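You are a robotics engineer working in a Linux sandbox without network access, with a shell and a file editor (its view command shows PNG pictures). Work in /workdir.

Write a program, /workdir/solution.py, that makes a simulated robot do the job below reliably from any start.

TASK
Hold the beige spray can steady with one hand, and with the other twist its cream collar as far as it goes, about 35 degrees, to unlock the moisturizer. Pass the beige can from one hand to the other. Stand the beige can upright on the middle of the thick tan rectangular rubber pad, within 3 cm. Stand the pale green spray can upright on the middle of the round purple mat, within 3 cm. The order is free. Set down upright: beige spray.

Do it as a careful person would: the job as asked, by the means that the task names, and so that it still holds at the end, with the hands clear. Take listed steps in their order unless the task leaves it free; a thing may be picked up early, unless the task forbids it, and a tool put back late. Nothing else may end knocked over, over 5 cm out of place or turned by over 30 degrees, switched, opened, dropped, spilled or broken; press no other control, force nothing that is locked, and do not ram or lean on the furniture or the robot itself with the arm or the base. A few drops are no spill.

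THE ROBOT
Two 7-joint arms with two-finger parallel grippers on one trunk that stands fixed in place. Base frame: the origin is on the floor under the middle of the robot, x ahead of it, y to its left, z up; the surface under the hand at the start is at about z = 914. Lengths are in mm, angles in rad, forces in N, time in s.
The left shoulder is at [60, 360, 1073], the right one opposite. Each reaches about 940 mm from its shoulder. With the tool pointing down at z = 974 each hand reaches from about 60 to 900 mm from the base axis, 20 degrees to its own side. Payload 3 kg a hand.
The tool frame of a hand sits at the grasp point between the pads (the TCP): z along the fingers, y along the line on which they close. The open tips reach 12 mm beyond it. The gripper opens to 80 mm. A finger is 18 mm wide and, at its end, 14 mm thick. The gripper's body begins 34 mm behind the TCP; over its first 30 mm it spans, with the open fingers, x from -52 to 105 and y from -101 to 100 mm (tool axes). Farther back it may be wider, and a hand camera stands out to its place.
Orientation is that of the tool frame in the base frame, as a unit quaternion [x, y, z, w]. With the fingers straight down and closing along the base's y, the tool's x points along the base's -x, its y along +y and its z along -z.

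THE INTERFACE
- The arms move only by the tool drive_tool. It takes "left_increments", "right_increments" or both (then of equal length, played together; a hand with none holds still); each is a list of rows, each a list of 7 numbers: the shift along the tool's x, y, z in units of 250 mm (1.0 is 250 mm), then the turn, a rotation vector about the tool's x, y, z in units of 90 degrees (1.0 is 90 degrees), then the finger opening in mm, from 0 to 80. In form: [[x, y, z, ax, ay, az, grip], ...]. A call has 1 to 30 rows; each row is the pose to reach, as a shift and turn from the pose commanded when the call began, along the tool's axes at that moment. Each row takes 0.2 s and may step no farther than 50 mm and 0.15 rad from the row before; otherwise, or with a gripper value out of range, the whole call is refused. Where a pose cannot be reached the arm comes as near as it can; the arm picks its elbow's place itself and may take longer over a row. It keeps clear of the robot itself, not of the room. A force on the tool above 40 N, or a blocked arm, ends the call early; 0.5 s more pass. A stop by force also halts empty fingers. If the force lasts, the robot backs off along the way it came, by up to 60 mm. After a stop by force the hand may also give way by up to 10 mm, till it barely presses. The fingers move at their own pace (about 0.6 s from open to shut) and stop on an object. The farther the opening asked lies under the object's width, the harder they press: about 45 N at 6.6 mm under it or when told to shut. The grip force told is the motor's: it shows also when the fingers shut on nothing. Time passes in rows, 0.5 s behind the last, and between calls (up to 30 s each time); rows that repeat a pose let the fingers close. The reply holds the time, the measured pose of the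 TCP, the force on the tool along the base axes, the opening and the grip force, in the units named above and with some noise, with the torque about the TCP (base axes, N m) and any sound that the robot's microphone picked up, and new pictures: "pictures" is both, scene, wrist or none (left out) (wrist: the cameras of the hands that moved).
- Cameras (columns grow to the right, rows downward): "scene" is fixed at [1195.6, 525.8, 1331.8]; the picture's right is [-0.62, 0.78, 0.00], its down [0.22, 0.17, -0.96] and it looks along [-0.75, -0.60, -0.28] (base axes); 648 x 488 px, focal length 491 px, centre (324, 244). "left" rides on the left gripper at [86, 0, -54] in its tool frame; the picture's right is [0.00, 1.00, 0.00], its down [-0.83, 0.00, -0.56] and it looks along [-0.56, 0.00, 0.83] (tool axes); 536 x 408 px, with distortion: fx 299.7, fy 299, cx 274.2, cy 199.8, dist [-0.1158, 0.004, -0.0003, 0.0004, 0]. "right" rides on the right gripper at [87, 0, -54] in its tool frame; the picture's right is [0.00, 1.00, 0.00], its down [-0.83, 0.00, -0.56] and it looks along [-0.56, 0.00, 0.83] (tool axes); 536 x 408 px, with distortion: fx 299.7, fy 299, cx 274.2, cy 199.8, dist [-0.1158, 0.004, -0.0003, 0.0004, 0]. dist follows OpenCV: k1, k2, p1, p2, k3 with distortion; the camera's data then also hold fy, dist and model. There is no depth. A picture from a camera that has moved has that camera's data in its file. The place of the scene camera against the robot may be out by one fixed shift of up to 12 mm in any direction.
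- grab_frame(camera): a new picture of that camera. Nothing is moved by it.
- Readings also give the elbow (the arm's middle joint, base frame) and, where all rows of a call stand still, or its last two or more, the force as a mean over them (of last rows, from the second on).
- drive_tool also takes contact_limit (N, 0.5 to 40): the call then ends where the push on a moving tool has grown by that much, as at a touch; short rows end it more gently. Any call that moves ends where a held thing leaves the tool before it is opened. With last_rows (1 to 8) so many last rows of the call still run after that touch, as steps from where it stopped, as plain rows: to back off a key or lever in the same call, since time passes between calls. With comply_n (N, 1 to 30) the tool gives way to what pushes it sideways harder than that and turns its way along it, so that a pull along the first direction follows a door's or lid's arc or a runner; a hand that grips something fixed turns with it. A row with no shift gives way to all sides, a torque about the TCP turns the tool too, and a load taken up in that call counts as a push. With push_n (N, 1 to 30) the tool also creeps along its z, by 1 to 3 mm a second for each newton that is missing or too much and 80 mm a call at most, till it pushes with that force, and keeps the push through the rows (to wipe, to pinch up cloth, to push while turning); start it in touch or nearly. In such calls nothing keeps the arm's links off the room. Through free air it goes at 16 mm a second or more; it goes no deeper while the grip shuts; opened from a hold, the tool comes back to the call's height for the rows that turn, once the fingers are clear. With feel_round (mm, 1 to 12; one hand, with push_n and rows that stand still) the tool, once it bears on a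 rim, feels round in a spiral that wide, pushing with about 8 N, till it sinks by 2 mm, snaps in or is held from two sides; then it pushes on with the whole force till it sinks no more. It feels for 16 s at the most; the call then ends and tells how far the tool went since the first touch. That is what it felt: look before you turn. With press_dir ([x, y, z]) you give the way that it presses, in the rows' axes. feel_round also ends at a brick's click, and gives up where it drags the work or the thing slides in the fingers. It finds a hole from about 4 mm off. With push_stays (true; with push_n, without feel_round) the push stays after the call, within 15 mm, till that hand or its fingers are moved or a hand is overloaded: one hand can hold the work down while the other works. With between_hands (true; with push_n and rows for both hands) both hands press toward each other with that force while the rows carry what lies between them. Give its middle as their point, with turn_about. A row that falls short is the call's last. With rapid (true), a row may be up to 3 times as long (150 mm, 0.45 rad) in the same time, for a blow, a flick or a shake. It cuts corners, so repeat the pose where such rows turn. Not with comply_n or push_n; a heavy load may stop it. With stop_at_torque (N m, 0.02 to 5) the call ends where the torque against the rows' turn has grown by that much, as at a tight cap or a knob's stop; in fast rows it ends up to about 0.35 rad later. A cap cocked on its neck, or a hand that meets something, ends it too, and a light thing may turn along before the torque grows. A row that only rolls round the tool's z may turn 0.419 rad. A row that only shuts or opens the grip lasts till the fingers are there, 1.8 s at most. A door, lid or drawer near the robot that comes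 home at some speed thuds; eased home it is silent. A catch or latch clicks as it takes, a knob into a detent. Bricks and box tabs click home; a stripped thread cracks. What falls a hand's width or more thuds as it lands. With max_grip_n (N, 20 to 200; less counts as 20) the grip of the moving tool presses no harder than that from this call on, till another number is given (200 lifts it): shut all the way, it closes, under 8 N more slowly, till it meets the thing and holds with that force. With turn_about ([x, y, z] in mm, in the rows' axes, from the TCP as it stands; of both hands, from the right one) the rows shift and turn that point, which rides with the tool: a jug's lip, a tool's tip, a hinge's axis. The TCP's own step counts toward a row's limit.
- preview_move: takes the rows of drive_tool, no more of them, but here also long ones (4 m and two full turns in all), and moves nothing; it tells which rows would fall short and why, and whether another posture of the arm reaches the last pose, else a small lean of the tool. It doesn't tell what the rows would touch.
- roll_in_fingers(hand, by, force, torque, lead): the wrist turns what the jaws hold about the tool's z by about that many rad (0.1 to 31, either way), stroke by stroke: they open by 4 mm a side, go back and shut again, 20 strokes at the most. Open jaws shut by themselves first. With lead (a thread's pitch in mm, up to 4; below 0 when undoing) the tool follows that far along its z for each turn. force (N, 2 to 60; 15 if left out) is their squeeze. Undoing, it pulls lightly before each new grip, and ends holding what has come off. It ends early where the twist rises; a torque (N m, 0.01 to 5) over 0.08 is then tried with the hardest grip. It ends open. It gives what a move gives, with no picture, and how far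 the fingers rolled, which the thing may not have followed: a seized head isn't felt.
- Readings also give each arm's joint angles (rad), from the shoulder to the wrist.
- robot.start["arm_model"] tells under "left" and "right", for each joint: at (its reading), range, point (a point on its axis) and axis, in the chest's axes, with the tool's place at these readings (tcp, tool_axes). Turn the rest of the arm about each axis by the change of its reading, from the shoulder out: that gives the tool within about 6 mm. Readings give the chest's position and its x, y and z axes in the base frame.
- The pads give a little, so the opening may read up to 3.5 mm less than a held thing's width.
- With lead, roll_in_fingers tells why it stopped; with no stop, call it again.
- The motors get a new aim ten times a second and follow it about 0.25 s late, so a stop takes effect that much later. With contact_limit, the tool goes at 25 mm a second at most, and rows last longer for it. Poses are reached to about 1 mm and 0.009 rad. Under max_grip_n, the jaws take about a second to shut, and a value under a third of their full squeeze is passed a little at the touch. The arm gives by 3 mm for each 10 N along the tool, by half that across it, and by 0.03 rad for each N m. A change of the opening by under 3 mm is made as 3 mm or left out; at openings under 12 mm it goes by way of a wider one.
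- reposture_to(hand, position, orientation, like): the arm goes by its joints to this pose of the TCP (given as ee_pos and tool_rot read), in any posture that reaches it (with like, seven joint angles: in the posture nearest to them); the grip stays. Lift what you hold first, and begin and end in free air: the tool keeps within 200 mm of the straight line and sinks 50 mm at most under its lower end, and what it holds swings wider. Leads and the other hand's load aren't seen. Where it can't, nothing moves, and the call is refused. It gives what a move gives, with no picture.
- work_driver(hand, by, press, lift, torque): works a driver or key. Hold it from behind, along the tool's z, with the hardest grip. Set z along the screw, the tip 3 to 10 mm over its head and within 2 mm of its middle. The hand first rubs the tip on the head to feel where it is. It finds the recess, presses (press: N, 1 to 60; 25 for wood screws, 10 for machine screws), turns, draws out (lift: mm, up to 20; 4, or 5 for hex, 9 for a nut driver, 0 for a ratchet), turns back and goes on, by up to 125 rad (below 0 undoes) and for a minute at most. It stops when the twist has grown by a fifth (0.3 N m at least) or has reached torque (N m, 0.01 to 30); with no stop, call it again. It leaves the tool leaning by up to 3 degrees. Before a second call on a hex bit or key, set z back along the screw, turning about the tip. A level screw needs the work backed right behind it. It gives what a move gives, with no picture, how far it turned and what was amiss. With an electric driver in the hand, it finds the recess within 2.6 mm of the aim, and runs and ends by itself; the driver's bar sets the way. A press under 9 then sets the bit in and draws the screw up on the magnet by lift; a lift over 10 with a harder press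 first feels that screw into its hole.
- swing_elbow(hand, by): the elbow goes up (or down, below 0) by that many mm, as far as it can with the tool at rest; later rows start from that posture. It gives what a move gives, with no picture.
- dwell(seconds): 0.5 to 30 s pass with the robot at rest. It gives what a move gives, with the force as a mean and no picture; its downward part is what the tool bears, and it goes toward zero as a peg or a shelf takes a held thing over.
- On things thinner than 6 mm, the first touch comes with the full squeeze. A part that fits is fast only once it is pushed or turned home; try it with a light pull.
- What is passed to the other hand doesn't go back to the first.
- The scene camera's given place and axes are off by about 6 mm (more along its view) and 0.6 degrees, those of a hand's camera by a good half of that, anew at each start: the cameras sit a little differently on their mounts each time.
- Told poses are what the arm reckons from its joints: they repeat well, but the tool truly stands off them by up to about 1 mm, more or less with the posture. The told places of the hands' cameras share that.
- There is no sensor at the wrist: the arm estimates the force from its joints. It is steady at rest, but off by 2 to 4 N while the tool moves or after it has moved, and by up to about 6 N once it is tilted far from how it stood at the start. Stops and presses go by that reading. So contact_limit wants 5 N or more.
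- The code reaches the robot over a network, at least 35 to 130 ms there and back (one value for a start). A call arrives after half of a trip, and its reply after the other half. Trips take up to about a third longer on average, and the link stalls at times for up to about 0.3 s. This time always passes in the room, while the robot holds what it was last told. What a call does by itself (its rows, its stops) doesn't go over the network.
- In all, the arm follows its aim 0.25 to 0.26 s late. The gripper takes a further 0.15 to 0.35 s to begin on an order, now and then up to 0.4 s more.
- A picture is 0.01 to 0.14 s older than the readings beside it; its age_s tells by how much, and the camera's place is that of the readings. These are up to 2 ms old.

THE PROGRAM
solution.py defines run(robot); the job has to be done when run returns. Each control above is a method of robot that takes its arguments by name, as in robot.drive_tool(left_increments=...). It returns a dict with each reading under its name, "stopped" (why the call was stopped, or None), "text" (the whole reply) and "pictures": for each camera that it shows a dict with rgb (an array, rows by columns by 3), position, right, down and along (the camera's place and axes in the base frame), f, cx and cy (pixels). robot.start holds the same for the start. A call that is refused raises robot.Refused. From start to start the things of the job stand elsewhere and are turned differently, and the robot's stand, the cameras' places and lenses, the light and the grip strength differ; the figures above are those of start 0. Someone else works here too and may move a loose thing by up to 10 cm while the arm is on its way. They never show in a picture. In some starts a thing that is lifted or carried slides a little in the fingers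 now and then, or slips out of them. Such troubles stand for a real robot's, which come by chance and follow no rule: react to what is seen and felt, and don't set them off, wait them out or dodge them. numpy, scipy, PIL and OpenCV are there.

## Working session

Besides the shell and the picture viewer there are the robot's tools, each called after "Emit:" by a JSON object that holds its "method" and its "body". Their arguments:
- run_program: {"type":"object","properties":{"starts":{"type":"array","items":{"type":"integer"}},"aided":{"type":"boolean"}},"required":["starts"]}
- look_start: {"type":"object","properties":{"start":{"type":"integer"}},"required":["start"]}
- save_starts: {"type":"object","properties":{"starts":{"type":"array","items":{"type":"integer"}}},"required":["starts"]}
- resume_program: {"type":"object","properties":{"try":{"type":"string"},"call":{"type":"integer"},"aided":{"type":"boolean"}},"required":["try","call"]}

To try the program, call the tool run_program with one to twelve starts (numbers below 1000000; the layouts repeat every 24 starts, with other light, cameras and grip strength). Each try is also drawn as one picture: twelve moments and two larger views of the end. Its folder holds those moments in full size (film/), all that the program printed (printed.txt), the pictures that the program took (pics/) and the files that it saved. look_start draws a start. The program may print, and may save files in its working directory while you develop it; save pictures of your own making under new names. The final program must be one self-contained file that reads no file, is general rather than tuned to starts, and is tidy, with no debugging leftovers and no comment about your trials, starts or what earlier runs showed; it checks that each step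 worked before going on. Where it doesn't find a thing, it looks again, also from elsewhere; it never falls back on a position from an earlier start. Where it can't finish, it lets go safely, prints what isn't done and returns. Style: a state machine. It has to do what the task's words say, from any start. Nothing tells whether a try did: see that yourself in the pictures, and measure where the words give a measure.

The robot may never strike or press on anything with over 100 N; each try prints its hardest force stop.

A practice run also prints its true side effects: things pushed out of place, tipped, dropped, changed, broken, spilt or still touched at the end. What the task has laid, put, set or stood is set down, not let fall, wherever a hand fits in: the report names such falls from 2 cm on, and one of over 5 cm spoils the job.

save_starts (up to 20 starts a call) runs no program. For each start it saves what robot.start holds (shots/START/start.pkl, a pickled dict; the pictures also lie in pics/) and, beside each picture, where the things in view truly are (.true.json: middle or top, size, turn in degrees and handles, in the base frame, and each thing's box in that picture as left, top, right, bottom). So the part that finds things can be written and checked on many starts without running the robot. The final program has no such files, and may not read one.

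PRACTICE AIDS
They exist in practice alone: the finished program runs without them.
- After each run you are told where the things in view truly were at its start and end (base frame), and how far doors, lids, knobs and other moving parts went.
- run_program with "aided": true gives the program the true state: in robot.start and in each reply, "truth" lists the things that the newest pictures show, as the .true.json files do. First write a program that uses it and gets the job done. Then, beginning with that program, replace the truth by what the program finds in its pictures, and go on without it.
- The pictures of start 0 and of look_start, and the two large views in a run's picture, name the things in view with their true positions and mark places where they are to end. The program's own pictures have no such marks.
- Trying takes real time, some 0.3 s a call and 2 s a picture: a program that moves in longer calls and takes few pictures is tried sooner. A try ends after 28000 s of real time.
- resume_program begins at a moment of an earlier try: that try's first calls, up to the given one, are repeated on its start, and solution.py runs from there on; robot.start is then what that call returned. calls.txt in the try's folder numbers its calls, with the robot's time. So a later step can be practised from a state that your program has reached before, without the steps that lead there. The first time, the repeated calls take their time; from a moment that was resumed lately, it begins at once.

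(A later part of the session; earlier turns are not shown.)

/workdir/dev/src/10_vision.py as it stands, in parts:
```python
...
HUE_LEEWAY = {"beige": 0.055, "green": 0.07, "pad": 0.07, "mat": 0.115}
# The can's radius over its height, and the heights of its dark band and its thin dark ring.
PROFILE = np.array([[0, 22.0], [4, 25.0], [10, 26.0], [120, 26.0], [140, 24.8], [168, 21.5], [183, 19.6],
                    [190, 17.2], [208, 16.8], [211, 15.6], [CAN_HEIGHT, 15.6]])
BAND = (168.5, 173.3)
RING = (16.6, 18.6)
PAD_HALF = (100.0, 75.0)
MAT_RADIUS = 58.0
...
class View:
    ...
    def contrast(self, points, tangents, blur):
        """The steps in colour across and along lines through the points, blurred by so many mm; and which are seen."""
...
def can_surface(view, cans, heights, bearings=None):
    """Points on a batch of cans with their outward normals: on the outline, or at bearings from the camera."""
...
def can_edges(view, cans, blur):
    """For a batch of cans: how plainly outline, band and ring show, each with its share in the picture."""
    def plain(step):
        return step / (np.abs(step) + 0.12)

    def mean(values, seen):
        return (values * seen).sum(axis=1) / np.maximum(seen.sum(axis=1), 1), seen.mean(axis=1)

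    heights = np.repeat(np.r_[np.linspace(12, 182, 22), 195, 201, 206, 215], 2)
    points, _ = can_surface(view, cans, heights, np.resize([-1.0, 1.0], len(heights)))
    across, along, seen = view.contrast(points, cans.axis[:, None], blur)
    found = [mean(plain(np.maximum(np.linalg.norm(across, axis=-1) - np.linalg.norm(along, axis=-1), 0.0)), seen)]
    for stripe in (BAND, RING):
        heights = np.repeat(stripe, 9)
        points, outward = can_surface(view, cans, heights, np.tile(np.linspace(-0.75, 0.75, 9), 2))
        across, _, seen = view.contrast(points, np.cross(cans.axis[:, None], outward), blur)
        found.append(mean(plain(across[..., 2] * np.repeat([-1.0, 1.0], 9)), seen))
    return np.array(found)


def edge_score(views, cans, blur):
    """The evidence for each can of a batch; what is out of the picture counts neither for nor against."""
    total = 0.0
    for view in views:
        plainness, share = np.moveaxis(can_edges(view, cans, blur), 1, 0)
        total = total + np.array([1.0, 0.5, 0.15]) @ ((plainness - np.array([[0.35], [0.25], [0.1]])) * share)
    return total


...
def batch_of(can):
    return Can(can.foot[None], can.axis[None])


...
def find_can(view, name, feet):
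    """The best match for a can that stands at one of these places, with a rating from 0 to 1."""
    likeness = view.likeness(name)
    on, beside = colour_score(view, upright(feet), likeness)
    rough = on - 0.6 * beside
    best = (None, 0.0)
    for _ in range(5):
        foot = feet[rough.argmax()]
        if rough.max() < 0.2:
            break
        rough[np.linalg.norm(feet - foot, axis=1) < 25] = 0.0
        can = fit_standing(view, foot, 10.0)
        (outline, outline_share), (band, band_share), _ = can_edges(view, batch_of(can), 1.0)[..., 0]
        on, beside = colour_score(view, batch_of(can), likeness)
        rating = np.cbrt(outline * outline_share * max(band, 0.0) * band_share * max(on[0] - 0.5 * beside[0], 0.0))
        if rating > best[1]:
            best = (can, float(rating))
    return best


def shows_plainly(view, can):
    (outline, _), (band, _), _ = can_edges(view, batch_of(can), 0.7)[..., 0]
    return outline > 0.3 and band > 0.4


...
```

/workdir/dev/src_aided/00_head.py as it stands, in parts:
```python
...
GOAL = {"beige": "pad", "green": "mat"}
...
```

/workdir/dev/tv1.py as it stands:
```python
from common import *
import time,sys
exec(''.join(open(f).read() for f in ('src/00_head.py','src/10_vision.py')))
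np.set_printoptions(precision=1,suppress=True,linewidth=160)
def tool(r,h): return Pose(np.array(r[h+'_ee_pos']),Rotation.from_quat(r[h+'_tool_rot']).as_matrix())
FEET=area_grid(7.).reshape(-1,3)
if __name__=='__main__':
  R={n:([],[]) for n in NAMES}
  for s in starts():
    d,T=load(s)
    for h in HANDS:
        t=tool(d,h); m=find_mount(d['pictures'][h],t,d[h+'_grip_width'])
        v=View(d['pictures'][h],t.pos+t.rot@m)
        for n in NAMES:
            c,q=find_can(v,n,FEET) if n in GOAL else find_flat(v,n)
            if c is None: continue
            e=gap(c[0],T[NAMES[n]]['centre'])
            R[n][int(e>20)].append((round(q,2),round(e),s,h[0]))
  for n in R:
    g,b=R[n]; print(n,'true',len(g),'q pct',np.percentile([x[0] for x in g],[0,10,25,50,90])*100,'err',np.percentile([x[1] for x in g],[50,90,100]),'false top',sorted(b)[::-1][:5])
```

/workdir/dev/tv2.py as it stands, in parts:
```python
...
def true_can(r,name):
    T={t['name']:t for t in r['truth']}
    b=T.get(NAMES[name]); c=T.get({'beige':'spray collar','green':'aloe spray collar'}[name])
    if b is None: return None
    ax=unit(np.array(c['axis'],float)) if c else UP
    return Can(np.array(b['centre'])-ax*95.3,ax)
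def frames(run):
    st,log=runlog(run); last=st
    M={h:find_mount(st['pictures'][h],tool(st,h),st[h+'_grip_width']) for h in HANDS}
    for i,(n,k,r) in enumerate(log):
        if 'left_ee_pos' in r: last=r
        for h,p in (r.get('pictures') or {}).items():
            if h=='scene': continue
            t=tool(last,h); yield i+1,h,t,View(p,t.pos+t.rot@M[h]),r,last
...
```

View /workdir/view/sheet.png

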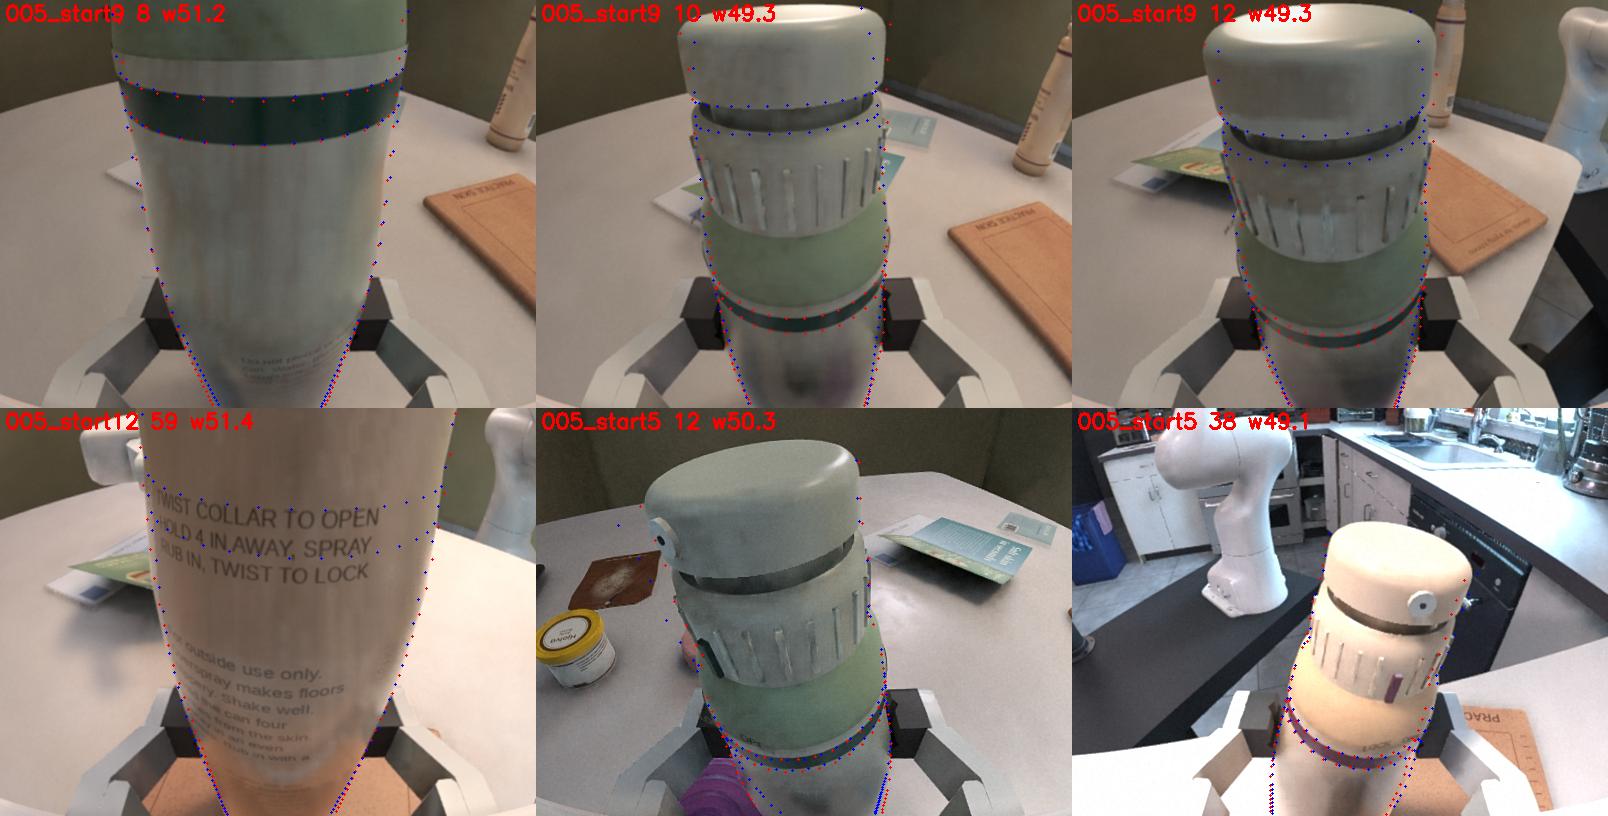

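```bash
cd /workdir/dev; cat > tv5.py <<'E'
from tv2 import *
H=np.arange(160,226,.5); acc={}
for run in ['005_start%d'%k for k in range(4,16)]:
    for i,h,t,v,r,last in frames(run):
        for name in GOAL:
            tc=true_can(r,name)
            if tc is None or tc.foot[2]<800: continue
            loc=t.rot.T@(tc.foot-t.pos)
            if abs(t.rot[2,2])<.5 and abs(loc[1])<30 and loc[2]<170:
                kind='drop' if loc[0]<-130 else 'far' if loc[2]>90 else 'near'
                HH=np.r_[np.arange(10,25,.5),H]
                hs=np.repeat(HH,9); P,o=can_surface(v,batch_of(tc),hs,np.tile(np.linspace(-.75,.75,9),len(HH)))
                a,_,seen=v.contrast(P,np.cross(tc.axis,o),.4)
                a=np.where(seen,a[...,2],np.nan).reshape(-1,9).mean(1)
                acc.setdefault(kind,[]).append(a)
for k,a in acc.items():
    m=np.nanmean(a,0); print(k,[(h,round(x,2)) for j,(h,x) in enumerate(zip(HH.tolist(),m.tolist())) if abs(x)>.07 and abs(x)>=np.nanmax(np.abs(m[max(j-1,0):j+2]))])
E
python tv5.py 2>/dev/null
```

```text
far [(20.0, -0.16), (24.5, 0.15), (170.0, -0.44), (175.0, 0.43), (178.5, -0.08), (208.5, -0.27)]
near [(19.5, -0.08), (169.5, -0.33), (174.0, 0.25)]
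drop [(10.0, 0.11), (21.0, -0.11), (24.5, 0.1), (168.5, -0.22), (173.0, 0.23), (210.0, -0.22), (212.0, 0.19)]
```

```bash
cd /workdir/dev; python - <<'E'
s=open('src/10_vision.py').read()
s=s.replace('''# The can's radius over its height, and the heights of its dark band and its thin dark ring.''','''# The can's radius over its height, and the heights of its dark stripes: band, ring and the gap under the button.''')
s=s.replace('''BAND = (168.5, 173.3)
RING = (16.6, 18.6)
''','''BAND, RING, NECK = (169.4, 174.0), (19.0, 22.0), (209.7, 212.3)
''')
s=s.replace('how plainly outline, band and ring show','how plainly the outline and the three stripes show')
s=s.replace('for stripe in (BAND, RING):','for stripe in (BAND, RING, NECK):')
s=s.replace('''        total = total + np.array([1.0, 0.5, 0.15]) @ ((plainness - np.array([[0.35], [0.25], [0.1]])) * share)''',
'''        total = total + np.array([1.0, 0.5, 0.15, 0.3]) @ ((plainness - np.array([[0.35], [0.35], [0.1], [0.1]])) * share)''')
s=s.replace('(outline, outline_share), (band, band_share), _ = can_edges(view, batch_of(can), 1.0)[..., 0]','(outline, outline_share), (band, band_share) = can_edges(view, batch_of(can), 1.0)[:2, :, 0]')
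s=s.replace('''    (outline, _), (band, _), _ = can_edges(view, batch_of(can), 0.7)[..., 0]
    return outline > 0.3 and band > 0.4
''','''    (outline, outline_share), (band, band_share) = can_edges(view, batch_of(can), 0.7)[:2, :, 0]
    return outline_share > 0.4 and band_share > 0.7 and outline + band > 1.0
''')
open('src/10_vision.py','w').write(s)
E
(python tv1.py > /tmp/o1.txt 2>&1 &) ; python tv2.py 005_start{4..15} | grep -v "6[45] side120 none"; sleep 25; cat /tmp/o1.txt
```

```text
005_start4 58 held80 beige [ 3.7 -0.1  0.4 -0.9 -0.4] [6.5 5.8 0.  0.  0.  0.  0.  0. ]
005_start5 53 side120 none
005_start5 59 side120 none
005_start7 61 held80 beige [-3.6  0.6 -0.2  0.6 -0.2] [6.5 6.2 0.  0.  0.  0.  0.  0. ]
005_start8 58 held80 beige [-5.6  0.4  0.8  1.1 -0.1] [6.2 6.9 0.  0.  0.  0.  0.  0. ]
005_start8 60 held80 beige [-4.4  0.3  0.4  0.8 -0.2] [6.2 6.9 0.  0.  0.  0.  0.  0. ]
005_start14 60 held80 beige [ 4.   0.3  0.5 -1.   0. ] [6.4 7.3 0.  0.  0.  0.  0.  0. ]
005_start15 49 held120 beige [ 1.5 -1.7  3.8  3.1  1.3] [ 5.   6.   7.7 10.   0.   0.   0.   0. ]
fit time 0.49051496136573053
held120 88 mean [ 0.2 -0.   0.1  0.4  0.   6.4  7.7] sd [0.8 0.5 0.8 0.7 0.3 0.5 0.6] min [5.  5.9]
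held160 10 mean [ 1.2  0.4 -0.7  0.4 -0.1  6.3  6. ] sd [1.  0.4 1.4 0.6 0.4 0.4 0.6] min [5.3 5.1]
held80 57 mean [0.2 0.1 0.4 0.3 0.1 6.3 8.3] sd [1.7 0.4 0.6 0.6 0.3 0.5 4. ] min [5.3 0. ]
side0 23 mean [0.4 0.2 0.  0.  0.  5.6 8.2] sd [0.4 0.5 0.6 0.  0.  0.6 0.5] min [4.9 7.2]
side120 35 mean [0.8 0.1 0.8 0.  0.  5.9 8.5] sd [0.4 0.7 0.8 0.  0.  0.5 0.2] min [4.8 8. ]
side60 23 mean [0.7 0.3 0.5 0.  0.  5.7 8.5] sd [0.3 0.6 0.6 0.  0.  0.5 0.2] min [4.9 8.2]
beige true 62 q pct [13.  30.  40.2 55.  68. ] err [ 2.  5. 11.] false top [(0.3, 226, 38, 'r'), (0.29, 28, 0, 'r'), (0.27, 252, 3, 'r'), (0.26, 273, 27, 'r'), (0.25, 342, 3, 'l')]
green true 68 q pct [41. 52. 56. 61. 66.] err [ 3.  6. 13.] false top [(0.34, 180, 11, 'r'), (0.31, 79, 13, 'r'), (0.25, 183, 35, 'r'), (0.21, 318, 15, 'r'), (0.2, 301, 20, 'r')]
pad true 79 q pct [34.  57.6 79.5 85.  89. ] err [3. 5. 6.] false top [(0.23, 58, 17, 'r')]
mat true 77 q pct [27.  42.2 66.  83.  87. ] err [ 4.  8. 16.] false top [(0.08, 931, 3, 'r'), (0.08, 695, 30, 'r'), (0.08, 53, 17, 'r')]
```

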